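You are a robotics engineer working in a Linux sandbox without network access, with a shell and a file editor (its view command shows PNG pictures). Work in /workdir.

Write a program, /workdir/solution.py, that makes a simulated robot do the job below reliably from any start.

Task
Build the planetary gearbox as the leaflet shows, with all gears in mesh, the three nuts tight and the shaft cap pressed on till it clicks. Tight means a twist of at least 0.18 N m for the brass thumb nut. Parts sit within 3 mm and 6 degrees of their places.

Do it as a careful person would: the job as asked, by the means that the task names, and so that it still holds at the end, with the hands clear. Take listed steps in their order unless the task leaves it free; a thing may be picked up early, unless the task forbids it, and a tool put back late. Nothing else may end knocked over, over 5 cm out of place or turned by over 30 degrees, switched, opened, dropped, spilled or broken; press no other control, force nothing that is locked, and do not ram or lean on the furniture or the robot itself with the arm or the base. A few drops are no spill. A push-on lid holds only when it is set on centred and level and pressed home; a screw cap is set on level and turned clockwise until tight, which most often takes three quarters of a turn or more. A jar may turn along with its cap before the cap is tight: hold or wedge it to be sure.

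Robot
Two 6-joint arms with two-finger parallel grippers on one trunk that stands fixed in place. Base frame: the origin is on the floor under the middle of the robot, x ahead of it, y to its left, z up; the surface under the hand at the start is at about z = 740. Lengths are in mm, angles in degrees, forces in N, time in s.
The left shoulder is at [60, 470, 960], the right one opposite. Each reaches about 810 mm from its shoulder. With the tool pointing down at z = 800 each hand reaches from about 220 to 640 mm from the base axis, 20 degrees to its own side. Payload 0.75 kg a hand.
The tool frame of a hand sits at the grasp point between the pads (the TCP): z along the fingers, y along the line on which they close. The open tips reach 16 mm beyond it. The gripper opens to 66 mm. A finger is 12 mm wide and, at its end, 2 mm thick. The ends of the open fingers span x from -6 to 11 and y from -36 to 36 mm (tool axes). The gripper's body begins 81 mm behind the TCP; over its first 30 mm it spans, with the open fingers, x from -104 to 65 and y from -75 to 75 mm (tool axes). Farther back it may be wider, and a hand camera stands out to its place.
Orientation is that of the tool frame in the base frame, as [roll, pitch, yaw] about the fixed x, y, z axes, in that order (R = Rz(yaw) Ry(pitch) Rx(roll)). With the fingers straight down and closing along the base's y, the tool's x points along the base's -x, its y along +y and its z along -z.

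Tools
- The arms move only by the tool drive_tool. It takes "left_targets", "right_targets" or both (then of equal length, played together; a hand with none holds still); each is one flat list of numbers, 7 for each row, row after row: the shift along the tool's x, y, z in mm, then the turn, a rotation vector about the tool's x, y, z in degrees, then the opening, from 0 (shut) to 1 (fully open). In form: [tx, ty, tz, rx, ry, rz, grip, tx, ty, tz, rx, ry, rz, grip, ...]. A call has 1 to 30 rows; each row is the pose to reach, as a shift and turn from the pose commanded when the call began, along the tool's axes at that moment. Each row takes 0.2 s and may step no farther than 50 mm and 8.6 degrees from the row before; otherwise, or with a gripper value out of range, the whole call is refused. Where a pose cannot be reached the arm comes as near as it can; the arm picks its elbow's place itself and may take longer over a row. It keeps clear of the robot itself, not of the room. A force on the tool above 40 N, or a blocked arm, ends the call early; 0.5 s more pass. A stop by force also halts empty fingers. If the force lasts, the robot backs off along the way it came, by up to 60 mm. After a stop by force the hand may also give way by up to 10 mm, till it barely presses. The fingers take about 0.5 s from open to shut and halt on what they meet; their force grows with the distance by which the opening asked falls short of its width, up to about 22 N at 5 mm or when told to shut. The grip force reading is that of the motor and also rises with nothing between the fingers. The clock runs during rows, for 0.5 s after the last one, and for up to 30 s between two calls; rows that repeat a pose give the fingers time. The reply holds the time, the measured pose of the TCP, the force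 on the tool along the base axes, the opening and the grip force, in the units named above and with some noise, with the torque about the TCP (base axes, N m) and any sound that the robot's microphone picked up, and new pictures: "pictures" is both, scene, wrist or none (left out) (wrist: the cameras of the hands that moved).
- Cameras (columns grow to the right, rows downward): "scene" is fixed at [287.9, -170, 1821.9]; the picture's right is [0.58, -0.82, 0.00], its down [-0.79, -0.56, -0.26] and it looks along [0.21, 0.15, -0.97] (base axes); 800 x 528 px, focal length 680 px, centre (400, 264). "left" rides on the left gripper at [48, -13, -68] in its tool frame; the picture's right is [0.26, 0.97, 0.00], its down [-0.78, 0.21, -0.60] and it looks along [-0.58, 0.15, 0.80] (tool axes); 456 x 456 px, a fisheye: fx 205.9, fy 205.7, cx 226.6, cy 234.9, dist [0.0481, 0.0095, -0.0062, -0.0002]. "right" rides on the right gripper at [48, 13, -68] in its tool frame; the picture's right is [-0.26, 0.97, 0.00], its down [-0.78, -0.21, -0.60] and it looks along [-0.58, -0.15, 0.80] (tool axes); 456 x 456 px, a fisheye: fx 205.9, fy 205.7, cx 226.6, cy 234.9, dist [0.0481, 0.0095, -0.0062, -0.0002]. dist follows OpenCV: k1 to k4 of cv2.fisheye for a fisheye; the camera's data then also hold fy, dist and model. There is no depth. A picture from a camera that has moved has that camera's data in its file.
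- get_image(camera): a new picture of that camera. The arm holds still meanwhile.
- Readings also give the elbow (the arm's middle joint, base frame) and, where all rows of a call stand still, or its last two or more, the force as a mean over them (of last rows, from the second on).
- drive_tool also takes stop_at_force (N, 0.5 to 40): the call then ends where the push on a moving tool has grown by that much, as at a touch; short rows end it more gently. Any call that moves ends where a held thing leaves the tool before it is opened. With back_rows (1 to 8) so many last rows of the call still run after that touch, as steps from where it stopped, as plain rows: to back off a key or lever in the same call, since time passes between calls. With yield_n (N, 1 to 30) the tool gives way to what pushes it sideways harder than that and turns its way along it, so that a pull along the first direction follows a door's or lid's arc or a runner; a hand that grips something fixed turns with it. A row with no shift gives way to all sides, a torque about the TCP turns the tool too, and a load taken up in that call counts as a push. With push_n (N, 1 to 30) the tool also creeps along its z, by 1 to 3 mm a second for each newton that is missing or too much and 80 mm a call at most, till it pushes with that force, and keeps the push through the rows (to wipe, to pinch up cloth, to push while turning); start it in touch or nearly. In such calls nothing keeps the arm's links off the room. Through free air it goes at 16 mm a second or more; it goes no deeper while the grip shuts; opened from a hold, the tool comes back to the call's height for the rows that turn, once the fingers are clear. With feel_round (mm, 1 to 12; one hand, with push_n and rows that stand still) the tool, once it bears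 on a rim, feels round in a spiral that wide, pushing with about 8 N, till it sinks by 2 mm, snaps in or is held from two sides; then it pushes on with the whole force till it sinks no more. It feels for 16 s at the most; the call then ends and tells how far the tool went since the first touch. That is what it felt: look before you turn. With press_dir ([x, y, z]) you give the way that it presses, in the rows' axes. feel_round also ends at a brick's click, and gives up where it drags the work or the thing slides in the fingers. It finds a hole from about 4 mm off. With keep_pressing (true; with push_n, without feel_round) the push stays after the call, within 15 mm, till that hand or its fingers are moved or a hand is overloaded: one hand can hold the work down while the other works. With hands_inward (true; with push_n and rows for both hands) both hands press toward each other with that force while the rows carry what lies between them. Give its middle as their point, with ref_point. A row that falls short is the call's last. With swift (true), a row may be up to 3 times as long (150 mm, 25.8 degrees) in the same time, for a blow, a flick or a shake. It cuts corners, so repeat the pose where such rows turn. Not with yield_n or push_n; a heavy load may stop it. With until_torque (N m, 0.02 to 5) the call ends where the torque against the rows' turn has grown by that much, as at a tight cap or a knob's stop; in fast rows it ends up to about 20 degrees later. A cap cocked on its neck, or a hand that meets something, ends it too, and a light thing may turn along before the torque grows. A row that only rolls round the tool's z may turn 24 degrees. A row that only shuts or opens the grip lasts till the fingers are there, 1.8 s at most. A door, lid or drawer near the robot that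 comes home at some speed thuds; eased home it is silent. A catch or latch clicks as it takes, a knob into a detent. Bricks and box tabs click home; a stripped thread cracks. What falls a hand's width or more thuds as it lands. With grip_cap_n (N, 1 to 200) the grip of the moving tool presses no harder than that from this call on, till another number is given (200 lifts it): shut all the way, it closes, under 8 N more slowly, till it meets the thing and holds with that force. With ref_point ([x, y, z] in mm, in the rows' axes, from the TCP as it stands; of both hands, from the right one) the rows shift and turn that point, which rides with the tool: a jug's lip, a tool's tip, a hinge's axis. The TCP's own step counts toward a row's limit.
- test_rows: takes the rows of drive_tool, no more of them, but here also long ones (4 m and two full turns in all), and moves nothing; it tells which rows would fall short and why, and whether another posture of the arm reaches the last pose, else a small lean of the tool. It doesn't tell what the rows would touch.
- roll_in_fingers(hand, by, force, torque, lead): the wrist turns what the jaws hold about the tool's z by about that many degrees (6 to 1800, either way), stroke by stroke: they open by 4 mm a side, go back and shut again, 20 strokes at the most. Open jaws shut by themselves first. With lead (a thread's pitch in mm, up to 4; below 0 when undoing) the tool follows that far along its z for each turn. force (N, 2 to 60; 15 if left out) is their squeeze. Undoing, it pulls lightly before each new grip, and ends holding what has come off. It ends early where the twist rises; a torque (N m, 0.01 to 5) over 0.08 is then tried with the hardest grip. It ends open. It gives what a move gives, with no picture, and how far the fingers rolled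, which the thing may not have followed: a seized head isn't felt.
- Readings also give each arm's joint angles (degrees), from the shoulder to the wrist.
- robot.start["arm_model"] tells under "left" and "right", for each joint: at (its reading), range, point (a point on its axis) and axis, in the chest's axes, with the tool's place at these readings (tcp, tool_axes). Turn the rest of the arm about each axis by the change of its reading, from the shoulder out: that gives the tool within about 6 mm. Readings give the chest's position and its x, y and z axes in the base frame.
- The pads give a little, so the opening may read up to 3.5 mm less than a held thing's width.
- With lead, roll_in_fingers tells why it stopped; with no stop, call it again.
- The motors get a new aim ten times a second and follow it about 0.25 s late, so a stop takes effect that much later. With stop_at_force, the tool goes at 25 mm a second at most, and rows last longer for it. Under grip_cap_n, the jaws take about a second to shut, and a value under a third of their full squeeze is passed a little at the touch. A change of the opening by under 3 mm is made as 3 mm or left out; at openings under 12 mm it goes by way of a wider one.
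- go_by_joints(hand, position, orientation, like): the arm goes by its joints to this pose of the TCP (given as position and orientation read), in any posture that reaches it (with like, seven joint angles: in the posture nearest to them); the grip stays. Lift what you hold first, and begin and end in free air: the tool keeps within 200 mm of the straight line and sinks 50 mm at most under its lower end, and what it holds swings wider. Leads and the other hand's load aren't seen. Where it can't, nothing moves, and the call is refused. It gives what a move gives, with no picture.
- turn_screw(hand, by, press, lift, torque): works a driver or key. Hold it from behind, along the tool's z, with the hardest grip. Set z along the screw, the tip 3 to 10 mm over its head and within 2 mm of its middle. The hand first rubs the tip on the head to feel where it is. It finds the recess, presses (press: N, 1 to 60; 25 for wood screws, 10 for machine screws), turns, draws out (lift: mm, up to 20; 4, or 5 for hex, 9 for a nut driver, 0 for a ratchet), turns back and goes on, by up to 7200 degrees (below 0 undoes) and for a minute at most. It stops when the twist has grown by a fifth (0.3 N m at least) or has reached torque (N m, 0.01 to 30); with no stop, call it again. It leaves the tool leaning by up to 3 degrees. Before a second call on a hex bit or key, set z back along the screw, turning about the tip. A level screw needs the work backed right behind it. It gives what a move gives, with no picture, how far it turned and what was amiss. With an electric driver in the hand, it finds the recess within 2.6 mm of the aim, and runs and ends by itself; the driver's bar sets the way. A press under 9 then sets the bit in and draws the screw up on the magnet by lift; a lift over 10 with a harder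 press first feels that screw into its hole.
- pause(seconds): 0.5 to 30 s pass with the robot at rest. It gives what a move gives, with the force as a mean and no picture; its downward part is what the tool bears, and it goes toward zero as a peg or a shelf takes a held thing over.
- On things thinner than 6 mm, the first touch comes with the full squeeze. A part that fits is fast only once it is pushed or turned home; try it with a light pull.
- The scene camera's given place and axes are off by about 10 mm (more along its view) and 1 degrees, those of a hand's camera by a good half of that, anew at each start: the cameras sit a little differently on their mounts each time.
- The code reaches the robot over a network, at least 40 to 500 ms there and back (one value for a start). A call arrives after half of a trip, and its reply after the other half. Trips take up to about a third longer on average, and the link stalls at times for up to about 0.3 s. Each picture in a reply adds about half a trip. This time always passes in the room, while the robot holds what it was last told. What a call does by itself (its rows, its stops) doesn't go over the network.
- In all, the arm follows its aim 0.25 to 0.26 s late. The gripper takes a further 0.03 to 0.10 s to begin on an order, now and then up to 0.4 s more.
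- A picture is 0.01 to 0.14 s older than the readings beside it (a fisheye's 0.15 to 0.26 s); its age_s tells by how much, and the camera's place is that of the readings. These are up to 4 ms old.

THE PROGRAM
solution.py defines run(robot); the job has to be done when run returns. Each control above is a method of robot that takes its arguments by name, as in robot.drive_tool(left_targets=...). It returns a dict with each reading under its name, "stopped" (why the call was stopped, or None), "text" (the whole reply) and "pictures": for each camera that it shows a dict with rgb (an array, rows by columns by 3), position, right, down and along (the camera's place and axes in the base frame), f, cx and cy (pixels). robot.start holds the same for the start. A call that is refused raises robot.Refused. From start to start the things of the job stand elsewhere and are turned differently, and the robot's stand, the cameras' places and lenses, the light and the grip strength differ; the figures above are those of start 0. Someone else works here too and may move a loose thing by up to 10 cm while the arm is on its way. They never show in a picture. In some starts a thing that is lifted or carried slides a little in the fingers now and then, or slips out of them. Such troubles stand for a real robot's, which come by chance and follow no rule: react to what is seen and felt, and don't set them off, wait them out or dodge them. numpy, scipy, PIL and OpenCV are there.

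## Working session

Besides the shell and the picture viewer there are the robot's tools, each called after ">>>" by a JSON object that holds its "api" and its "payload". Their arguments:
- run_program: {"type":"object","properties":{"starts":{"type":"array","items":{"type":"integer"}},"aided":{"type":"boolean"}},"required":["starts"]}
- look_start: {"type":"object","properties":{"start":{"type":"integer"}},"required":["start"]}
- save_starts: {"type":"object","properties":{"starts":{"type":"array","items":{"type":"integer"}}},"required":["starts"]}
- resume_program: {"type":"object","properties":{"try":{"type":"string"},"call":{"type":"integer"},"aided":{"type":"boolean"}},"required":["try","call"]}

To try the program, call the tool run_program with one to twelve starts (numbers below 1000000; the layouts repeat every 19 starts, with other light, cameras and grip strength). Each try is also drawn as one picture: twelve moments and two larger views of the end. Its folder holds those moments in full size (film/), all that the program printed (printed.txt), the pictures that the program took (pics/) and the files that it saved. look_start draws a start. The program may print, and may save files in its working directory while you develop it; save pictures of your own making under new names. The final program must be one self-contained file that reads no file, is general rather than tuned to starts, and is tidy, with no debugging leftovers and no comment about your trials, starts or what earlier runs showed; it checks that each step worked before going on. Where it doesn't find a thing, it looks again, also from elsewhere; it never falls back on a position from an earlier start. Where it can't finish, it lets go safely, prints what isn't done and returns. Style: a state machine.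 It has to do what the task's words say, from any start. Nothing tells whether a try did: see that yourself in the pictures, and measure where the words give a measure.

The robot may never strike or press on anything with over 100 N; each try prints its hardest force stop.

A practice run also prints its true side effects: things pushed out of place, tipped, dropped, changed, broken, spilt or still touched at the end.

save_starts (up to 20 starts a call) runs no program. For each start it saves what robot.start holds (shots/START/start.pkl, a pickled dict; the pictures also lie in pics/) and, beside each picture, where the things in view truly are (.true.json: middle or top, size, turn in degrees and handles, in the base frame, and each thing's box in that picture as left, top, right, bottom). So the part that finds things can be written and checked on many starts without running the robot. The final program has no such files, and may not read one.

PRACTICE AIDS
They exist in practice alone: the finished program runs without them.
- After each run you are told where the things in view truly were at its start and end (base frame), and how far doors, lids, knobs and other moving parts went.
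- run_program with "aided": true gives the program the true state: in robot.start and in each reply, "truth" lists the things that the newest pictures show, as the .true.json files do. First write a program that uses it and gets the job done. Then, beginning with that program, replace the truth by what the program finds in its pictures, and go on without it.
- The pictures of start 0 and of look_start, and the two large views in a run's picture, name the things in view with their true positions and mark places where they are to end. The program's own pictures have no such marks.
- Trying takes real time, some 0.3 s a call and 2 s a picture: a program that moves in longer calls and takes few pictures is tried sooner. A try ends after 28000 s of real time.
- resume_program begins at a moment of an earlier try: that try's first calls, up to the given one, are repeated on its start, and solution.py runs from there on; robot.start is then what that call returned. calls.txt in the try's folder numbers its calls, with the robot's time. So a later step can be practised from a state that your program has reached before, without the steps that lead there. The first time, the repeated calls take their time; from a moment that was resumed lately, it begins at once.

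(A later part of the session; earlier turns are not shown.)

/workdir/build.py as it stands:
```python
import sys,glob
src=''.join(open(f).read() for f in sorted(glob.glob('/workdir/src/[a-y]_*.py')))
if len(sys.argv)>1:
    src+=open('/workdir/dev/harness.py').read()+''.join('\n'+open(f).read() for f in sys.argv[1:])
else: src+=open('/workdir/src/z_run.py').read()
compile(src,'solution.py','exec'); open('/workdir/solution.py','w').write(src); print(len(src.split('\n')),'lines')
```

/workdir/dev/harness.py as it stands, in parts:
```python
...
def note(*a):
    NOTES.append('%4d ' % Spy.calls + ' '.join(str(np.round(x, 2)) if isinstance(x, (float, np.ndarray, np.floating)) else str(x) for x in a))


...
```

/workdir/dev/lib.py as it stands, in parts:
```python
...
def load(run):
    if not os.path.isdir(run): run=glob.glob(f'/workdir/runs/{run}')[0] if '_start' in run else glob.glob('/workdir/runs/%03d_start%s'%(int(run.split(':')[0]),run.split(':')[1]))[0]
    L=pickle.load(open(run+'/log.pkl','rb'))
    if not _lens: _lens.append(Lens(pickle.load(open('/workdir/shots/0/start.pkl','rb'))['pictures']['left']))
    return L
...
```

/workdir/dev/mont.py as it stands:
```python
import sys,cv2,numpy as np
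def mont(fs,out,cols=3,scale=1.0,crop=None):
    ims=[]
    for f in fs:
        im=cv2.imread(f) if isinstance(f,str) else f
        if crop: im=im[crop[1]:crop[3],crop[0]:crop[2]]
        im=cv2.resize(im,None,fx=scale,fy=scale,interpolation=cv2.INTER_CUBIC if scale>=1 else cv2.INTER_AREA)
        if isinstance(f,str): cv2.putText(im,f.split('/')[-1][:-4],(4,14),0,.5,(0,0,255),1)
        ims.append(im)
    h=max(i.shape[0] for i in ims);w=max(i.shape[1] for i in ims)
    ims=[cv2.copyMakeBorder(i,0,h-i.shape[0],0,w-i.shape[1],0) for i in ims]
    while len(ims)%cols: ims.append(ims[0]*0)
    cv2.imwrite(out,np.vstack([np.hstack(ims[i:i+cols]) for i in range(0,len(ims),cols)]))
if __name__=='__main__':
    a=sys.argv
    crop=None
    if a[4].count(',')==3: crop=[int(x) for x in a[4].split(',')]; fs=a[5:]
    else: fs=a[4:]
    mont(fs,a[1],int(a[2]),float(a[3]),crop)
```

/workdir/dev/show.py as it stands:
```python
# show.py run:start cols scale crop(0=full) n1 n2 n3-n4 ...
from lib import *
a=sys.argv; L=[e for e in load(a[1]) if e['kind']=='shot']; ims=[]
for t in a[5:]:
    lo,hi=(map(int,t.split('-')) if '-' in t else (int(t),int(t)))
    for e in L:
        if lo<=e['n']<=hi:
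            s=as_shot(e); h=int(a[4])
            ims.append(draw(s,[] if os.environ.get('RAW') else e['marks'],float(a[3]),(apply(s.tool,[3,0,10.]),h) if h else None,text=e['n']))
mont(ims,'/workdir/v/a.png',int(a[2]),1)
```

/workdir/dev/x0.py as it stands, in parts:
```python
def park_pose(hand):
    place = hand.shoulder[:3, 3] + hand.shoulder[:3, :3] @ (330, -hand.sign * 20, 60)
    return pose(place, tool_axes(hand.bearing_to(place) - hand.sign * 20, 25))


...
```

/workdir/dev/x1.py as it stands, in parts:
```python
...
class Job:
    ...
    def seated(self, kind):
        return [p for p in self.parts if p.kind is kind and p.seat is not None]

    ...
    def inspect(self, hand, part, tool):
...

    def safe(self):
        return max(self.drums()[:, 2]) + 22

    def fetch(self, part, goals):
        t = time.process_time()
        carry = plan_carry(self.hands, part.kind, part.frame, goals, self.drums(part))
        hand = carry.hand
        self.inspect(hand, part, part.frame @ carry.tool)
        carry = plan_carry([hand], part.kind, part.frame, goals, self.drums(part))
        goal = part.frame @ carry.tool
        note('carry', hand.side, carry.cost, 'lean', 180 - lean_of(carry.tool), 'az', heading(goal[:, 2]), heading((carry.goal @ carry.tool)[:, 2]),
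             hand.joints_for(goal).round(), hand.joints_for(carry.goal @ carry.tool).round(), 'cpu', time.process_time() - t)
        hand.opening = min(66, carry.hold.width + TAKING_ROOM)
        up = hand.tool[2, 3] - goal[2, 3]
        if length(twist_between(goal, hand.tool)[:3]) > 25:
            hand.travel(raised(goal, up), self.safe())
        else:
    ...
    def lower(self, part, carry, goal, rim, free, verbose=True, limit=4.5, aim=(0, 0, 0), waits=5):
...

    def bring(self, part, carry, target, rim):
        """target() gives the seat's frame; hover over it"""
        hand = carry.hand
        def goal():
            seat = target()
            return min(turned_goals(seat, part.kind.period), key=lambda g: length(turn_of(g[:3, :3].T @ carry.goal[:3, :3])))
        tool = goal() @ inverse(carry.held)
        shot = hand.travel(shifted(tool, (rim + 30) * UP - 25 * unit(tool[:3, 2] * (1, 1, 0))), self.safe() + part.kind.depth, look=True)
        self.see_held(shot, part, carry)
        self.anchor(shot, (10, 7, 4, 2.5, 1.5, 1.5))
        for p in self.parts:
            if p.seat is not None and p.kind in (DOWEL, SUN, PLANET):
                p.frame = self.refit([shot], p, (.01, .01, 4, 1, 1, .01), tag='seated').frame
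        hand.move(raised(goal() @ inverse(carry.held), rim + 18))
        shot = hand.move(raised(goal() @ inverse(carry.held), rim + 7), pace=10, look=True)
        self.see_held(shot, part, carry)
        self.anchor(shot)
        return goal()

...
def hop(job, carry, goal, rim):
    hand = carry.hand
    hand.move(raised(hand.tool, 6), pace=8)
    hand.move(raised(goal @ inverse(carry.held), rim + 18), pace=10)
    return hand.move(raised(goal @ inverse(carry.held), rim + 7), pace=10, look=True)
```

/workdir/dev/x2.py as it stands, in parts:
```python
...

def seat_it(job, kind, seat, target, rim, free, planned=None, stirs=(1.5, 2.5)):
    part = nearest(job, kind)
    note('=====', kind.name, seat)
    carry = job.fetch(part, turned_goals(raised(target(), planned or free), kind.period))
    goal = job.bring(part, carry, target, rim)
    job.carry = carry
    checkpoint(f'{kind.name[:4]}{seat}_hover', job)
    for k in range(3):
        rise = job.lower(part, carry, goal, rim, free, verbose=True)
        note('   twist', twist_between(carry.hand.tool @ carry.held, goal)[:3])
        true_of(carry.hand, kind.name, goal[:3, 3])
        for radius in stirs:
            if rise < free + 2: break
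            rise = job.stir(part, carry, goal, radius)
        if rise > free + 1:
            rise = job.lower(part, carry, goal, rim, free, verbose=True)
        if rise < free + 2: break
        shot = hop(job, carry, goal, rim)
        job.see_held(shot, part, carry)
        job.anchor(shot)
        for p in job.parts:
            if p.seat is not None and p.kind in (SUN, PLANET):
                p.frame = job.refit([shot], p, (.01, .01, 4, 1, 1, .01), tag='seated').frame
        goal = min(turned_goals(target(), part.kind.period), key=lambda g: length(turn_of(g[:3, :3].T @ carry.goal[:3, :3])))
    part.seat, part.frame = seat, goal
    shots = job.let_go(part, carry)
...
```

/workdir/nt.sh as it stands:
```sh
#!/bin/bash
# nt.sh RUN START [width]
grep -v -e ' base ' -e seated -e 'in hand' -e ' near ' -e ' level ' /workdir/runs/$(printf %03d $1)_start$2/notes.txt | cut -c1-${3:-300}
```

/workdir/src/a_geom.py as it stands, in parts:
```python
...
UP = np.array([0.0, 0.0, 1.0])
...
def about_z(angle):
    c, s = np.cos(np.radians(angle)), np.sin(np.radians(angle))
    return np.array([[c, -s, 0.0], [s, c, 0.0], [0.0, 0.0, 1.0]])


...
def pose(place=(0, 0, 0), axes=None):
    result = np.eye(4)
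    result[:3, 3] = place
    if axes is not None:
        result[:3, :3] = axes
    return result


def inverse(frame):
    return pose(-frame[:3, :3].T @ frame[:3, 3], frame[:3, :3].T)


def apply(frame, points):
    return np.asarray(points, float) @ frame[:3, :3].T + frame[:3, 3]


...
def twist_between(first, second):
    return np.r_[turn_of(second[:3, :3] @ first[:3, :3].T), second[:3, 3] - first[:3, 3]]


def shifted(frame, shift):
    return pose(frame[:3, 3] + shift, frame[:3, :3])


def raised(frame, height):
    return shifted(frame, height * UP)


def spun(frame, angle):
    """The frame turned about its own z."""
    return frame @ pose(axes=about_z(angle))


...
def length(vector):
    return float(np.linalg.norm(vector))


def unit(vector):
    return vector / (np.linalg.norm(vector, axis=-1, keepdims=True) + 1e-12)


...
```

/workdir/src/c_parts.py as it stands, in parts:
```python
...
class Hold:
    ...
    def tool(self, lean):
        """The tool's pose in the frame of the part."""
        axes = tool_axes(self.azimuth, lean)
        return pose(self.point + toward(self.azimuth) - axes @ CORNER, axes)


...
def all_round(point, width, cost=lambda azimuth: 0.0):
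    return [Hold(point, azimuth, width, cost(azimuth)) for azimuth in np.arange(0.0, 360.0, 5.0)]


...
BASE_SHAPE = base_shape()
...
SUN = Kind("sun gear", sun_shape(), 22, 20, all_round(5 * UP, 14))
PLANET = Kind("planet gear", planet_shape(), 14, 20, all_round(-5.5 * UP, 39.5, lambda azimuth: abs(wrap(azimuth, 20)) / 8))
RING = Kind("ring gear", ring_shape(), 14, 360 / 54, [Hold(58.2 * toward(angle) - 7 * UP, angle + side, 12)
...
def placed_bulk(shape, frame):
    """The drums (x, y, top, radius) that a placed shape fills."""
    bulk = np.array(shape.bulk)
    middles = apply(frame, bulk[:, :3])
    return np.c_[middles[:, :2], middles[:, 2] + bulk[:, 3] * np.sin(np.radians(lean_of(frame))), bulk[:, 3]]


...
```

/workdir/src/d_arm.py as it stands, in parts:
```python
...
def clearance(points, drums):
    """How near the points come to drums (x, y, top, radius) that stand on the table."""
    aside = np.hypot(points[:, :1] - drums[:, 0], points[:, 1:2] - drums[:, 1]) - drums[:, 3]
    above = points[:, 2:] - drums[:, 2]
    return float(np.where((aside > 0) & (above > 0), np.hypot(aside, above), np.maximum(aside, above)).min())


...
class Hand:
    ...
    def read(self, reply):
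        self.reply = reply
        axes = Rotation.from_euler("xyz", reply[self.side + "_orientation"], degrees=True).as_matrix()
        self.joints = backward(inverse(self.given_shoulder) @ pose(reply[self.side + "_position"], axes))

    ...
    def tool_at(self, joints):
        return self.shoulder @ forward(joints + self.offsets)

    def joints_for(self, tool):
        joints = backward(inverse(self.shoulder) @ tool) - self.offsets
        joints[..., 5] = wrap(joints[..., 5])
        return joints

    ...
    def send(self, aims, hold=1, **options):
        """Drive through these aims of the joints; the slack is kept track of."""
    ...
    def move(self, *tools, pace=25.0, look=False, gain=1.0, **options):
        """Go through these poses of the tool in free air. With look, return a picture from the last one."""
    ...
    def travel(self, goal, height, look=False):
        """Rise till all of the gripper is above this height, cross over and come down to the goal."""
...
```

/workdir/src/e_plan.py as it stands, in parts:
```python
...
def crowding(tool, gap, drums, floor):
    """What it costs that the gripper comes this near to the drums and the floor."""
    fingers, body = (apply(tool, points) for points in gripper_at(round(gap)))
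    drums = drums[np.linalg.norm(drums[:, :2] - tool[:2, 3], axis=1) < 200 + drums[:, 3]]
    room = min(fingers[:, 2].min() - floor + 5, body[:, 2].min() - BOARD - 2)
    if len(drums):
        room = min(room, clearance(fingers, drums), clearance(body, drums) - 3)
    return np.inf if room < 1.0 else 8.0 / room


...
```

```bash
cd /workdir; ./nt.sh 23 0
```

```text
 582 ===== planet gear 0
 585 inspect planet gear [-150.25  135.22    2.53] tilt [  0.68 -18.27] yaw 52.3 0.95 139
 585 carry right 5.39 lean 33.0 az 47.96 23.11 [  67.   59.   61.  -38.   20. -153.] [  49.   62.   44.  -20.   43. -143.] cpu 0.4
 592 at grasp [-0.7  -0.25  0.73] 5
 593 gripped G [-147.6  137.5   -2.8] F [-1.4 -4.   2.5] gap 38.4  ['stops so far: 1']
 595 held planet gear [-150.01  134.05   40.36] tilt [ -0.03 -18.25] yaw 53.1 0.96 141
 596 held planet gear [-154.15  131.12  111.5 ] tilt [ 0.72 -8.73] yaw 40.0 0.92 135
 598 held planet gear [-139.48  148.01  109.48] tilt [ 4.4  -4.15] yaw 31.1 0.94 138
 598 checkpoint plan0_hover
 598 lowered to 82.8 steps 0 owed 0.0 82.8(170.1 -147.0)
 598    twist [ -3.43   4.94 -24.06]
 599 TRUE planet gear [-80.  197.    5.5] tilt 0 yaw -16.0
 600    stirred 1.5 [ 170.52 -146.79  -81.82]
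 601    stirred 2.5 [ 172.07 -146.33  -80.41]
Traceback (most recent call last):
  File "solution.py", line 1103, in run
    main(Spy(robot))
    ~~~~^^^^^^^^^^^^
  File "solution.py", line 1551, in main
    seat_it(job, PLANET, k, lambda: planet_goal(job, k), 19, 2.5, 4)
    ~~~~~~~^^^^^^^^^^^^^^^^^^^^^^^^^^^^^^^^^^^^^^^^^^^^^^^^^^^^^^^^^
  File "solution.py", line 1529, in seat_it
    rise = job.lower(part, carry, goal, rim, free, verbose=True)
  File "solution.py", line 1366, in lower
    hand.glide(np.r_[gain * miss[:2], -down], foot, dither=dither)
    ~~~~~~~~~~^^^^^^^^^^^^^^^^^^^^^^^^^^^^^^^^^^^^^^^^^^^^^^^^^^^^
  File "solution.py", line 907, in glide
    self.send([backward(raised(aim, drop))], **(dict(hold=2, pictures="wrist") if look else dict(hold=0)))
    ~~~~~~~~~^^^^^^^^^^^^^^^^^^^^^^^^^^^^^^^^^^^^^^^^^^^^^^^^^^^^^^^^^^^^^^^^^^^^^^^^^^^^^^^^^^^^^^^^^^^^^
  File "solution.py", line 848, in send
    self.read(self.robot.drive_tool(**{self.side + "_targets": [float(value) for value in rows]}, **extra))
              ~~~~~~~~~~~~~~~~~~~~~^^^^^^^^^^^^^^^^^^^^^^^^^^^^^^^^^^^^^^^^^^^^^^^^^^^^^^^^^^^^^^^^^^^^^^^
  File "solution.py", line 1041, in call
    r = getattr(self.robot, name)(**k)
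Refused: row 1 steps farther than a row can; nothing moved
```

```bash
cd /workdir/dev; python3 - <<'E'
from lib import *
L=load('23:0')
for e in L:
    if e['kind']=='call' and e['r'].get('stopped'):
        r=e['r']; print(e['n'], r['stopped'], r['right_force'], r['left_position'], r['right_position'], len(e['k'].get('right_targets',[]))//7)
print([e for e in L if e['kind']=='call'][1]['r']['text'])
E
```

```text
584 stopped in row 21 (right hand): the arm was blocked (hand on the other arm); the commanded pose is now the measured one [2.2, 8.8, -2.6] [482.2, 84.6, 836.3] [417.5, 44.2, 873.3] 25
596 stopped in row 8 (right hand): the arm was blocked (hand on the other arm); the commanded pose is now the measured one [1.6, 4.2, 0.6] [487.2, 75.6, 848.0] [359.3, 140.6, 881.5] 13
597 stopped in row 7 (right hand): the arm was blocked (hand on the other arm); the commanded pose is now the measured one [2.8, 8.5, -0.3] [496.5, 84.5, 845.0] [368.7, 152.3, 879.6] 11
598 stopped in row 13 (right hand): the arm was blocked (hand on the other arm); the commanded pose is now the measured one [0.2, 1.2, 0.0] [501.5, 88.6, 844.5] [373.5, 157.5, 879.9] 26
t: 701.8
left_position: [482.2, 84.6, 836.3]
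left_orientation: [-172.4, -30.7, -65.6]
left_force: [0.7, -1.2, -0.6]
left_ft_torque: [0.0, 0.03, 0.07]
left_finger_gap: 65.5
left_grasp_force: 0.0
left_joint angles: [40.4, 34.6, 0.0, 89.1, 12.9, 25.7, 146.7]
left_elbow: [226.9, 328.1, 1173.2]
right_position: [417.5, 44.2, 873.3]
right_orientation: [179.0, -45.4, 24.5]
right_force: [2.2, 8.8, -2.6]
right_ft_torque: [0.0, -0.08, 0.09]
right_finger_gap: 65.7
right_grasp_force: 0.0
right_joint angles: [63.7, 41.2, 0.0, 75.1, -50.0, 37.2, -106.5]
right_elbow: [166.9, -253.1, 1146.1]
right joints allow a turn about the tool's z of: [280.0, -70.0]
chest position: [-0.3, 0.1, 960.0]
chest axes: [[1.0, 0.0001, 0.0], [-0.0001, 1.0, 0.0], [0.0, 0.0, 1.0]]
stops so far: 1
stopped in row 21 (right hand): the arm was blocked (hand on the other arm); the commanded pose is now the measured one
```

View /workdir/runs/023_start0/film.png

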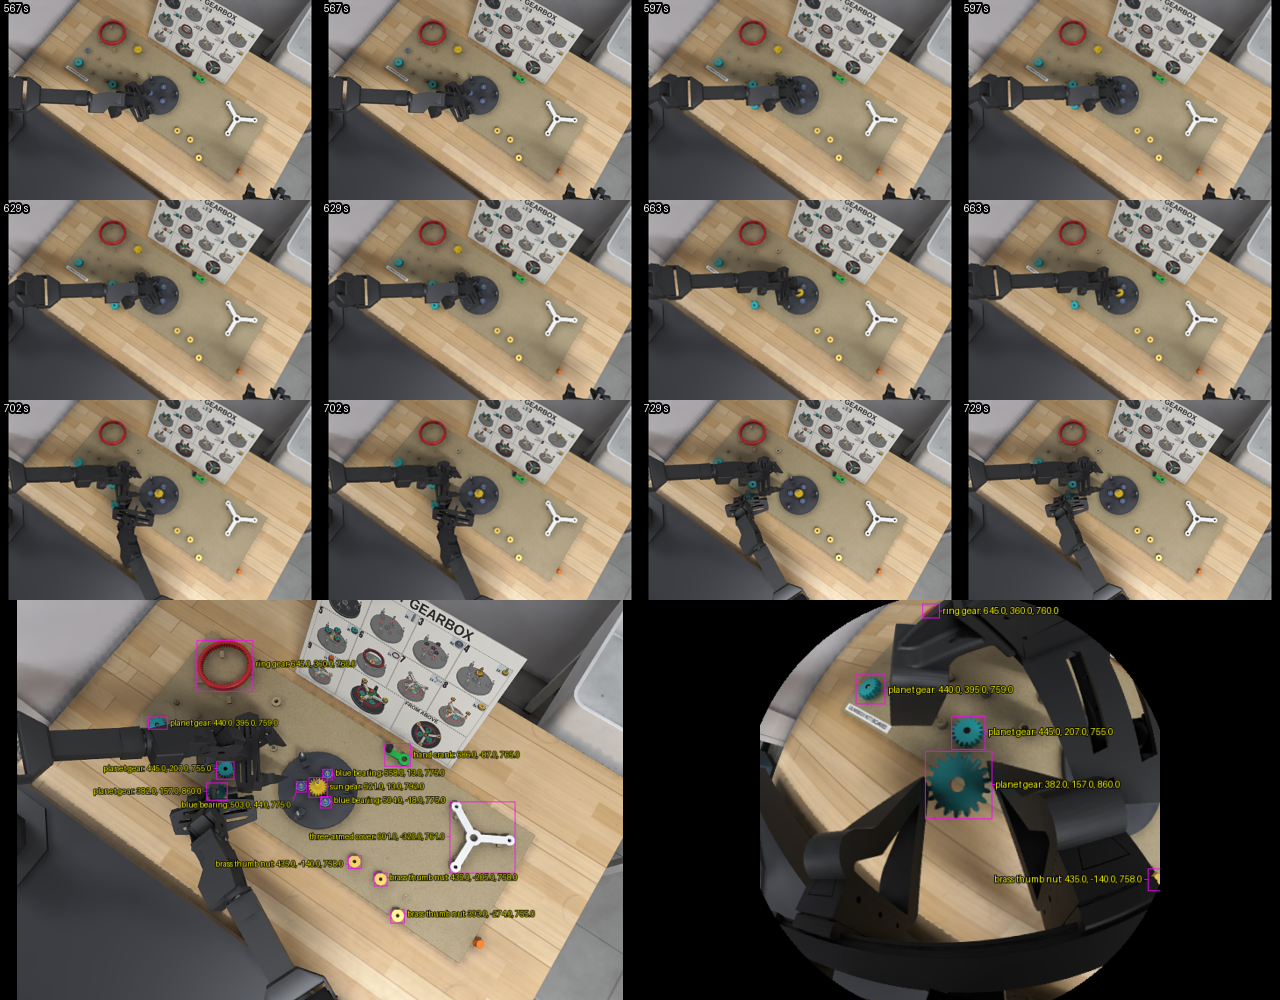

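```bash
cd /workdir; python3 - <<'E'
s=open('dev/x1.py').read()
s=s.replace('''        hand = carry.hand
        self.inspect(hand''','''        hand = carry.hand
        self.use(hand)
        self.inspect(hand''')
s=s.replace('''    def safe(self):''','''    def use(self, hand):
        for other in self.hands:
            if other is not hand and length(other.tool[:3, 3] - park_pose(other)[:3, 3]) > 40:
                other.travel(park_pose(other), self.safe())

    def safe(self):''')
open('dev/x1.py','w').write(s)
E
python3 build.py dev/x0.py dev/x1.py dev/x3.py dev/x2.py
```

```text
1558 lines
```

>>> {"api": "resume_program", "payload": {"try": "022_start0", "call": 582, "aided": true}}

```text
start 0: the program ran to its end; ended at 922 s after 174 calls; force stops 0; side effects: none; picture: runs/024_start0/film.png
truly, at the start (base frame, mm): steel dowel middle [430.0, 150.0, 763.0], turned -90.0 degrees; planet gear middle [440.0, 395.0, 759.0], turned -90.0 degrees; steel dowel middle [488.0, 150.0, 763.0], turned -90.0 degrees; planet gear middle [445.0, 207.0, 755.0], turned -16.0 degrees; steel dowel middle [546.0, 150.0, 763.0], turned -90.0 degrees; planet gear middle [376.0, 145.0, 753.0], turned 53.0 degrees; blue bearing middle [510.0, 400.0, 757.0], turned -90.0 degrees; blue bearing middle [510.0, 340.0, 757.0], turned -90.0 degrees; blue bearing middle [510.0, 280.0, 757.0], turned -90.0 degrees; blue bearing middle [510.0, 220.0, 757.0], turned -90.0 degrees; sun gear middle [640.0, 210.0, 780.0], turned -90.0 degrees; ring gear middle [645.0, 360.0, 760.0], turned 148.0 degrees; three-armed cover middle [601.0, -320.0, 761.0], turned -90.0 degrees; hand crank middle [686.0, -87.0, 765.0], turned 92.0 degrees; brass thumb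 nut middle [435.0, -140.0, 758.0], turned -90.0 degrees; brass thumb nut middle [435.0, -205.0, 758.0], turned -90.0 degrees
truly, at the end (base frame, mm): steel dowel middle [504.0, -18.0, 775.0], turned -115.0 degrees; planet gear middle [460.0, -103.0, 755.0], turned -131.0 degrees; steel dowel middle [503.0, 44.0, 775.0], turned -96.0 degrees; planet gear middle [504.0, 45.0, 778.0], turned -8.0 degrees; steel dowel middle [559.0, 14.0, 778.0], turned -76.0 degrees; planet gear middle [559.0, 14.0, 779.0], turned 24.0 degrees; blue bearing middle [504.0, -18.0, 775.0], turned -140.0 degrees; sun gear middle [525.0, 9.0, 794.0], turned -87.0 degrees; ring gear middle [646.0, 361.0, 760.0], turned 148.0 degrees; three-armed cover middle [601.0, -320.0, 761.0], turned -90.0 degrees; hand crank middle [686.0, -86.0, 765.0], turned 92.0 degrees; brass thumb nut middle [435.0, -140.0, 758.0], turned -90.0 degrees; brass thumb nut middle [435.0, -205.0, 758.0], turned -90.0 degrees; brass thumb nut middle [393.0, -274.0, 755.0], turned 119.0 degrees; shaft cap middle [441.0, -440.0, 751.0], turned 38.0 degrees; gearbox base middle [522.0, 13.0, 779.0], turned -89.0 degrees
calls 756 real 199 cpu 4
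```

```bash
cd /workdir; ./nt.sh 24 0
```

```text
 582 ===== planet gear 0
 586 inspect planet gear [-150.28  135.19    1.93] tilt [ -0.17 -17.68] yaw 52.3 0.72 211
 586 carry right 5.07 lean 33.0 az 33.24 23.11 [  71.   63.   55.  -53.   32. -120.] [  49.   62.   44.  -20.   43. -143.] cpu 0.39
 592 at grasp [0.48 0.24 0.29] 4
 593 gripped G [-148.3  136.7   -3.4] F [-1.4 -4.9  2.7] gap 38.4  []
 595 held planet gear [-150.26  135.34   41.38] tilt [ -0.21 -17.57] yaw 52.5 0.99 145
 596 held planet gear [ 8.1  -9.45 77.05] tilt [0.68 0.24] yaw 27.9 0.94 138
 598 held planet gear [37.81  5.83 65.88] tilt [ 1.22 -1.11] yaw 22.9 0.57 84
 598 checkpoint plan0_hover
 602 lowered to 10.6 steps 4 owed 6.0 40.7(-7.0 -4.7) 13.5(4.5 2.3) 12.2(4.4 1.8) 11.0(3.4 1.7) 10.6(2.3 0.7)
 602    twist [ 1.09 -0.91  4.78]
 603 TRUE planet gear [29.   1.  47.5] tilt 16 yaw 24.0
 604    stirred 1.5 [ 1.23  0.73 -9.64]
 605    stirred 2.5 [ 0.85  0.91 -9.53]
 607 lowered to 9.2 steps 2 owed 5.7 9.5(0.9 0.9) 9.2(0.4 -0.1) 9.2(-0.2 -0.9)
 610 held planet gear [30.03 -0.03 50.23] tilt [0.28 0.9 ] yaw 28.7 0.83 122
 612 lowered to 26.0 steps 2 owed 5.2 23.5(1.8 1.6) 23.8(1.8 1.6) 26.0(-0.2 -0.5)
 612    twist [-0.71 -0.27  1.22]
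 613 TRUE planet gear [32.   2.  61.5] tilt 8 yaw 30.0
 614    stirred 1.5 [  0.68   2.   -22.12]
 615    stirred 2.5 [  0.28   1.06 -23.8 ]
 617 lowered to 25.6 steps 2 owed 5.1 23.8(0.3 1.1) 24.7(-0.4 0.3) 25.6(-1.4 -0.4)
 620 held planet gear [33.05  3.85 59.68] tilt [ 0.77 -0.28] yaw 30.7 0.80 118
 621 lowered to 33.0 steps 1 owed 4.6 32.4(-1.0 -1.6) 33.0(-1.8 -4.0)
 621    twist [-1.31  0.57  0.97]
 622 TRUE planet gear [33.   6.  67.5] tilt 7 yaw 32.0
 623    stirred 1.5 [ -1.21  -2.43 -27.92]
 624    stirred 2.5 [ -1.28  -3.13 -25.83]
 627 lowered to 24.5 steps 3 owed 4.9 25.8(-1.3 -3.1) 25.6(-1.2 -2.3) 23.9(0.2 -0.7) 24.5(-0.2 -1.6)
 630 held planet gear [32.94  4.08 58.32] tilt [0.63 0.1 ] yaw 32.2 0.90 132
 634 other sun gear [-3.53  1.93 27.09] tilt [-0.3 -0.5] yaw -99.8 0.59 174
 634 result planet gear [32.74  3.3  27.66] tilt [ 0.43 -0.1 ] yaw 35.8 0.91 252
 635 TRUE planet gear [33.   4.  28.5] tilt 0 yaw 36.0
 635 checkpoint plan0
 635 ===== planet gear 1
 639 inspect planet gear [-81.8  196.62   2.7 ] tilt [-0.27  0.07] yaw -16.6 0.99 291
 639 carry left 2.76 lean 28.0 az -76.65 -70.12 [-26.  34. 107. -45.  32. -84.] [ -40.   50.   67.  -18.   43. -132.] cpu 0.35
 644 at grasp [-0.15 -0.29 -0.25] 3
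 645 gripped G [-82.5 196.6  -3.3] F [-3.9  2.8  1.6] gap 38.0  []
 647 held planet gear [-81.88 197.12  49.81] tilt [-0.01 -0.66] yaw -16.6 0.93 137
 648 held planet gear [-37.28  59.1   68.47] tilt [0.58 0.38] yaw -10.7 0.96 141
 650 held planet gear [-23.26  33.51  53.14] tilt [ 0.14 -0.27] yaw -9.5 0.90 132
 650 checkpoint plan1_hover
 659 lowered to 11.7 steps 9 owed 6.3 26.3(0.6 0.6) 21.6(1.1 0.4) 20.7(1.1 -0.0) 19.2(1.2 -0.3) 19.4(-0.1 0.3) 17.1(0.8 -0.0) 15.9(0.8 -0.1) 12.4(-0.5 0.1) 11.7(-1.4 0.5) 11.7(-2.0 0.8)
 659    twist [-0.37  0.85 -0.33]
 660 TRUE planet gear [-20.   33.   42.5] tilt 1 yaw -9.0
 661    stirred 1.5 [ -2.16   0.44 -11.11]
 662    stirred 2.5 [ -2.69   1.24 -10.17]
 664 lowered to 9.2 steps 2 owed 5.0 10.2(-2.7 1.2) 10.1(-2.7 1.0) 9.2(-2.9 1.1)
 667 held planet gear [-24.05  34.88  51.52] tilt [-0.6  -0.02] yaw -10.2 0.89 131
 680 lowered to 9.9 steps 13 owed 5.2 25.2(1.9 -0.9) 20.0(2.7 -1.5) 21.0(0.8 -0.0) 20.9(0.7 -0.0) 21.0(0.5 0.2) 21.0(-0.3 0.5) 20.6(0.2 0.0) 19.4(0.4 -0.2) 19.0(0.4 -0.2) 17.9(0.0 -0.0) 15.6(0.3 -0.2) 13.1(-0.4 -0.2) 10.0(-0.2 -0.0) 9.9(-0.9 0.7)
 680    twist [ 0.88  0.27 -0.58]
 681 TRUE planet gear [-20.   33.   42.5] tilt 5 yaw -9.0
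 682    stirred 1.5 [-2.18  2.85 -9.8 ]
 683    stirred 2.5 [-2.1   2.98 -9.54]
 685 lowered to 9.5 steps 2 owed 6.0 9.5(-2.1 3.0) 9.5(-1.9 2.5) 9.5(-2.1 2.7)
 688 held planet gear [-21.28  33.19  51.01] tilt [-0.46 -0.51] yaw -9.6 0.90 132
 702 lowered to 2.4 steps 14 owed 1.1 24.9(-1.6 0.7) 21.7(-0.4 -0.5) 20.8(-0.1 -1.1) 20.7(1.1 -1.2) 19.8(2.1 -0.1) 20.0(-1.0 0.2) 19.7(1.2 0.0) 18.7(0.0 0.5) 17.9(-0.4 0.7) 17.8(-0.8 0.7) 15.8(-0.7 0.4) 11.4(-0.6 -1.2) 8.6(0.2 -0.7) 5.4(0.0 -0.8) 2.4(-0.1 -1.0)
 702    twist [0.06 0.51 1.44]
 703 TRUE planet gear [-21.   34.   34.5] tilt 4 yaw -9.0
 707 other sun gear [-5.16  2.53 27.19] tilt [ 0.06 -0.07] yaw -100.0 0.56 156
 707 other planet gear [31.34  3.05 26.74] tilt [0.79 0.33] yaw 31.0 0.94 261
 707 result planet gear [-22.7   33.19  26.04] tilt [ 0.05 -0.98] yaw -10.2 0.92 255
 708 TRUE planet gear [-21.   34.   28.5] tilt 0 yaw -10.0
 708 checkpoint plan1
 708 ===== planet gear 2
 710 inspect planet gear [-88.2  386.56   7.11] tilt [-0.14  0.07] yaw -90.2 0.98 287
 710 carry left 6.95 lean 41.0 az -95.22 -92.1 [  7.  37. 107. -44.  61. -39.] [ -39.   62.   47.  -39.   54. -101.] cpu 0.43
 715 at grasp [-0.45  0.67 -0.44] 3
 716 gripped G [-87.6 384.7   1.9] F [-1.6  0.2  2.6] gap 38.4  []
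 718 held planet gear [-89.47 385.01  52.83] tilt [-0.26 -0.1 ] yaw -90.5 0.99 146
 719 held planet gear [-24.76  -5.78  68.1 ] tilt [ 0.97 -0.22] yaw -87.5 0.99 145
 721 held planet gear [-17.42 -32.01  62.22] tilt [-1.21 -0.67] yaw -91.3 0.31 45
 721 checkpoint plan2_hover
 723 lowered to 34.5 steps 2 owed 6.7 35.8(-4.2 2.7) 35.4(-1.0 4.2) 34.5(2.3 6.3)
 723    twist [1.21 0.57 0.74]
 724 TRUE planet gear [-22.  -34.   73.5] tilt 22 yaw -92.0
 725    stirred 1.5 [  4.44   6.91 -34.09]
 726    stirred 2.5 [  5.42  10.26 -32.75]
 728 lowered to 32.4 steps 2 owed 7.6 32.7(5.4 10.3) 32.8(6.0 9.2) 32.4(5.6 8.5)
 731 held planet gear [-19.39 -32.87  61.35] tilt [-0.96 -0.97] yaw -91.7 0.28 41
 733 lowered to 34.2 steps 2 owed 7.0 35.1(-2.3 4.2) 34.7(-1.8 5.1) 34.2(-0.7 5.9)
 733    twist [0.56 1.19 0.76]
 734 TRUE planet gear [-19.  -33.   73.5] tilt 24 yaw -92.0
 735    stirred 1.5 [  0.53   7.25 -33.74]
 736    stirred 2.5 [  0.53   8.07 -33.17]
 738 lowered to 33.5 steps 2 owed 8.3 33.2(0.5 8.1) 33.2(0.8 6.9) 33.5(0.9 5.6)
 741 held planet gear [-22.04 -35.69  60.63] tilt [-0.98 -0.55] yaw -92.0 0.29 43
 743 lowered to 33.0 steps 2 owed 6.8 34.2(0.9 6.9) 33.3(-0.0 8.1) 33.0(0.9 6.8)
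 743    twist [-0.22  1.92  2.26]
 744 TRUE planet gear [-21.  -34.   73.5] tilt 26 yaw -92.0
 745    stirred 1.5 [  1.43   7.21 -33.13]
 746    stirred 2.5 [  1.27   8.04 -32.58]
 748 lowered to 32.8 steps 2 owed 8.2 32.6(1.3 8.0) 32.7(1.9 6.8) 32.8(1.3 5.8)
 751 held planet gear [-24.67 -37.3   60.09] tilt [-1.17 -0.46] yaw -90.6 0.28 41
 755 other sun gear [-2.65  4.52 25.91] tilt [-0.37 -0.01] yaw -97.1 0.25 73
 755 other planet gear [-21.72  35.19  25.05] tilt [-0.38 -0.92] yaw -8.3 0.98 275
 755 other planet gear [33.47  3.99 26.31] tilt [0.36 0.39] yaw 24.3 0.95 120
 755 result planet gear [-20.14 -27.14  25.72] tilt [-0.14  0.12] yaw -90.8 0.15 40
 756 TRUE planet gear [-21.   35.   28.5] tilt 0 yaw -8.0
 756 checkpoint plan2
```

```bash
cd /workdir/dev; RAW=1 python3 show.py 24:0 4 1.6 125 596 598 603 613 650 660 681 703 719 721 724 755
```

```text
(no output)
```

View /workdir/v/a.png

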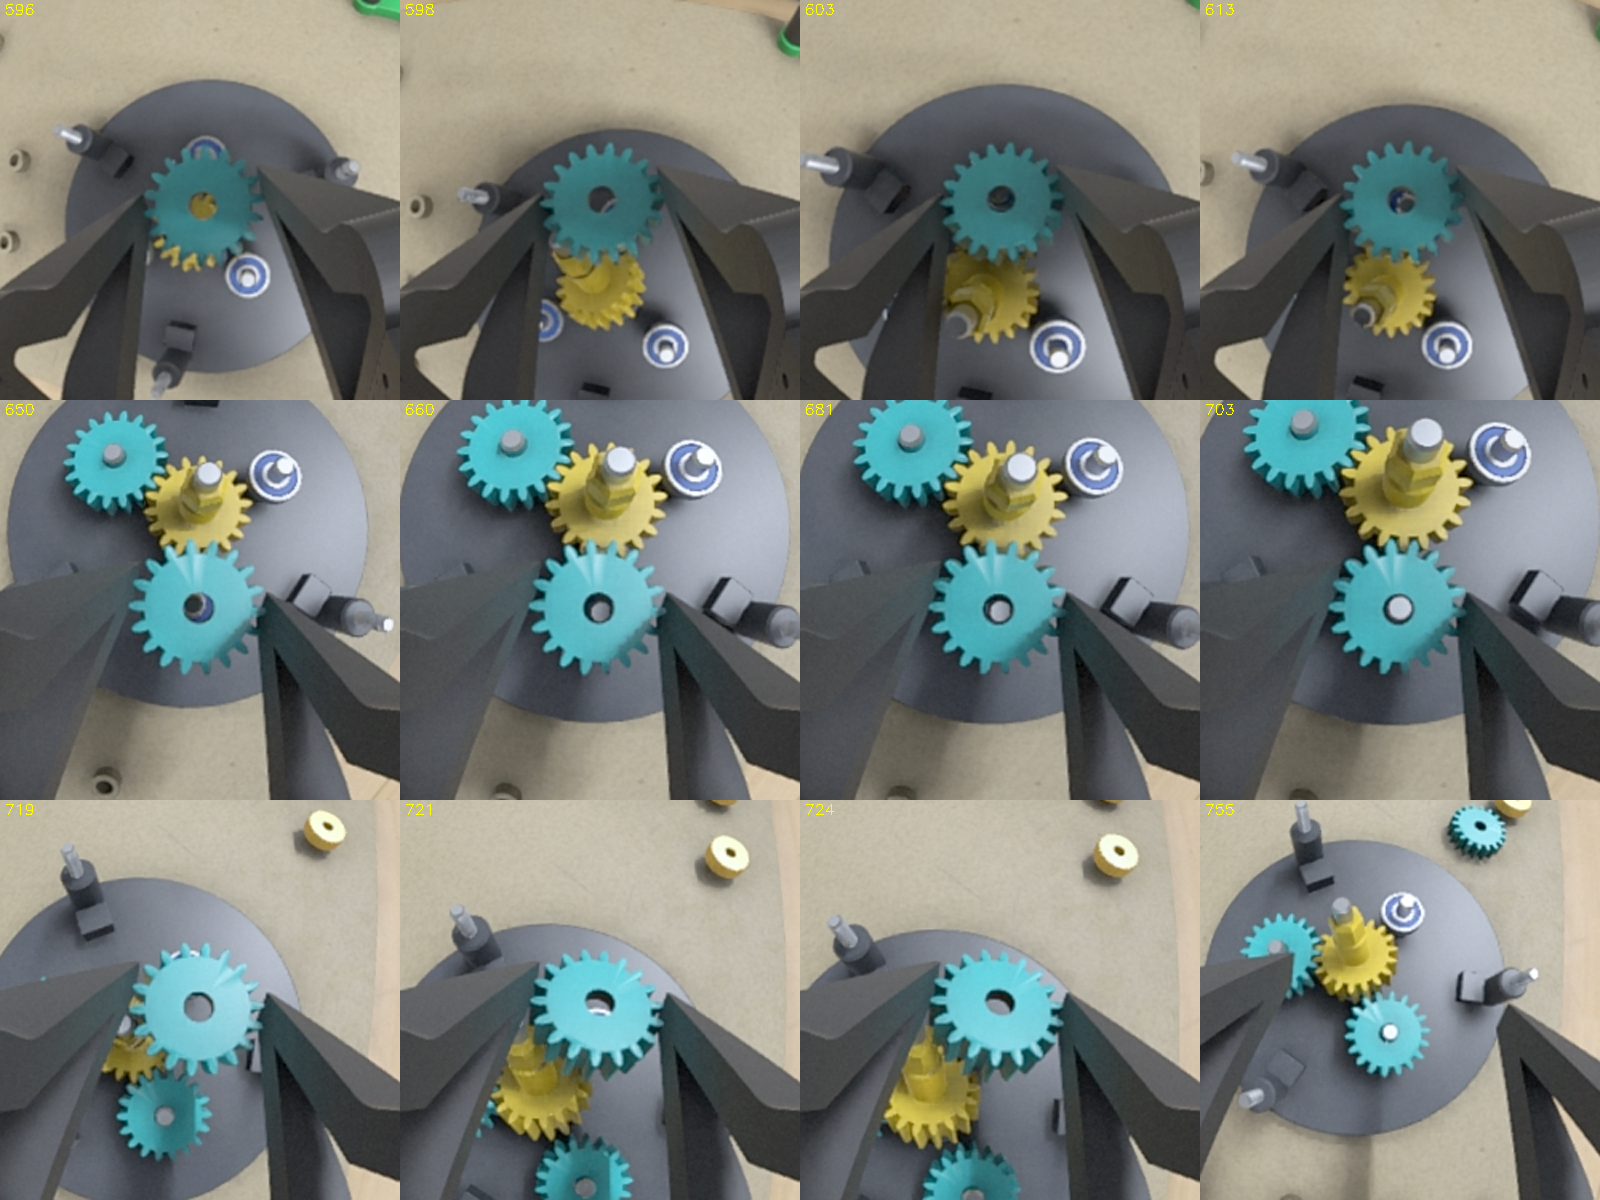

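```bash
cd /workdir; python3 - <<'E'
s=open('src/c_parts.py').read()
s=s.replace('all_round(-5.5 * UP, 39.5','all_round(-9 * UP, 39.5')
open('src/c_parts.py','w').write(s)
s=open('src/e_plan.py').read()
s=s.replace("room = min(room, clearance(fingers, drums), clearance(body, drums) - 3)","room = min(room, clearance(fingers, drums), clearance(fingers + 10 * UP, drums) - 3, clearance(body, drums) - 4)")
open('src/e_plan.py','w').write(s)
s=open('dev/x1.py').read()
s=s.replace('''        shot = hand.travel(shifted(tool, (rim + 30) * UP - 25 * unit(tool[:3, 2] * (1, 1, 0))), self.safe() + part.kind.depth, look=True)
''','''        top = placed_bulk(BASE_SHAPE, self.base)[:, 2].max() if not self.seated(SUN) else 66
        up = max(rim + 22, top + 8 - (goal()[2, 3] - part.kind.depth))
        shot = hand.travel(raised(tool, up), self.safe() + part.kind.depth, look=True)
''')
s=s.replace('''        hand.move(raised(goal() @ inverse(carry.held), rim + 18))
''','''        hand.move(raised(goal() @ inverse(carry.held), (up + rim + 18) / 2), raised(goal() @ inverse(carry.held), rim + 18), pace=12)
''')
s=s.replace('''    def bring(''','''    def wiggle(self, part, carry, goal, angle, extra=0.0):
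        """Turn the part to and fro about its axis while it bears on what is under it."""
        hand = carry.hand
        foot = apply(carry.held, -part.kind.depth * UP)
        aim = hand.tool_at(hand.joints - hand.slack)
        middle = apply(aim, foot)
        steps = (1, 0, -1, -1, 0, 1, 1, 0, -1, 0)
        hand.send([hand.joints_for(pose(middle - extra * (k + 1) / len(steps) * UP, about_z(angle * s)) @ pose(-middle) @ aim) for k, s in enumerate(steps)], hold=0)
        miss = apply(goal, -part.kind.depth * UP) - apply(hand.tool, foot)
        note('   wiggled', angle, miss, twist_between(hand.tool @ carry.held, goal)[:3])
        return -miss[2]

    def bring(''')
open('dev/x1.py','w').write(s)
s=open('dev/x2.py').read()
a=s.index('    for k in range(3):\n        rise'); b=s.index("        shot = hop(")
s=s[:a]+'''    for k in range(len(spins) + 3):
        spin = spins[k] if k < len(spins) else 0
        if spin:
            goal = spun(goal, spin)
            carry.hand.move(raised(goal @ inverse(carry.held), rim + 18), pace=10)
            carry.hand.move(raised(goal @ inverse(carry.held), rim + 7), pace=10)
        rise = job.lower(part, carry, goal, rim, free, verbose=True)
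        note('   spin', spin, 'twist', twist_between(carry.hand.tool @ carry.held, goal)[:3])
        for angle in wiggles:
            if rise < free + 2: break
            rise = job.wiggle(part, carry, goal, angle)
            if rise > free + 1:
                rise = job.lower(part, carry, goal, rim, free, verbose=True, limit=2.5)
        if rise < free + 2 and k >= len(spins) - 1: break
'''+s[b:]
s=s.replace("stirs=(1.5, 2.5)):","spins=(0,), wiggles=(4, 8)):")
s=s.replace("19, 2.5, 4)","14, 2.5, 4, (0, 5, 10, -5, 0))")
open('dev/x2.py','w').write(s)
E
python3 build.py dev/x0.py dev/x1.py dev/x3.py dev/x2.py
```

```text
1576 lines
```

>>> {"api": "resume_program", "payload": {"try": "022_start0", "call": 582, "aided": true}}

```text
start 0: the program ran to its end; ended at 1063 s after 318 calls; force stops 0; side effects: none; picture: runs/025_start0/film.png
truly, at the start (base frame, mm): steel dowel middle [430.0, 150.0, 763.0], turned -90.0 degrees; planet gear middle [440.0, 395.0, 759.0], turned -90.0 degrees; steel dowel middle [488.0, 150.0, 763.0], turned -90.0 degrees; planet gear middle [445.0, 207.0, 755.0], turned -16.0 degrees; steel dowel middle [546.0, 150.0, 763.0], turned -90.0 degrees; planet gear middle [376.0, 145.0, 753.0], turned 53.0 degrees; blue bearing middle [510.0, 400.0, 757.0], turned -90.0 degrees; blue bearing middle [510.0, 340.0, 757.0], turned -90.0 degrees; blue bearing middle [510.0, 280.0, 757.0], turned -90.0 degrees; blue bearing middle [510.0, 220.0, 757.0], turned -90.0 degrees; sun gear middle [640.0, 210.0, 780.0], turned -90.0 degrees; ring gear middle [645.0, 360.0, 760.0], turned 148.0 degrees; three-armed cover middle [601.0, -320.0, 761.0], turned -90.0 degrees; hand crank middle [686.0, -87.0, 765.0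], turned 92.0 degrees; brass thumb nut middle [435.0, -140.0, 758.0], turned -90.0 degrees; brass thumb nut middle [435.0, -205.0, 758.0], turned -90.0 degrees
truly, at the end (base frame, mm): steel dowel middle [504.0, -18.0, 775.0], turned -120.0 degrees; planet gear middle [504.0, -18.0, 778.0], turned -105.0 degrees; steel dowel middle [502.0, 45.0, 775.0], turned -79.0 degrees; planet gear middle [502.0, 45.0, 778.0], turned 15.0 degrees; planet gear middle [558.0, 15.0, 778.0], turned 175.0 degrees; sun gear middle [521.0, 14.0, 792.0], turned -62.0 degrees; ring gear middle [646.0, 361.0, 760.0], turned 148.0 degrees; three-armed cover middle [601.0, -320.0, 761.0], turned -90.0 degrees; hand crank middle [686.0, -87.0, 765.0], turned 92.0 degrees; brass thumb nut middle [435.0, -140.0, 758.0], turned -90.0 degrees; brass thumb nut middle [435.0, -205.0, 758.0], turned -90.0 degrees; brass thumb nut middle [393.0, -274.0, 755.0], turned 119.0 degrees; shaft cap middle [441.0, -441.0, 751.0], turned 38.0 degrees; gearbox base middle [521.0, 14.0, 779.0], turned -89.0 degrees; gearbox kit board middle [545.0, 10.0, 752.0], turned -90.0 degrees; gearbox leaflet middle [825.0, 10.0, 873.0], turned -90.0 degrees
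calls 900 real 373 cpu 5
```

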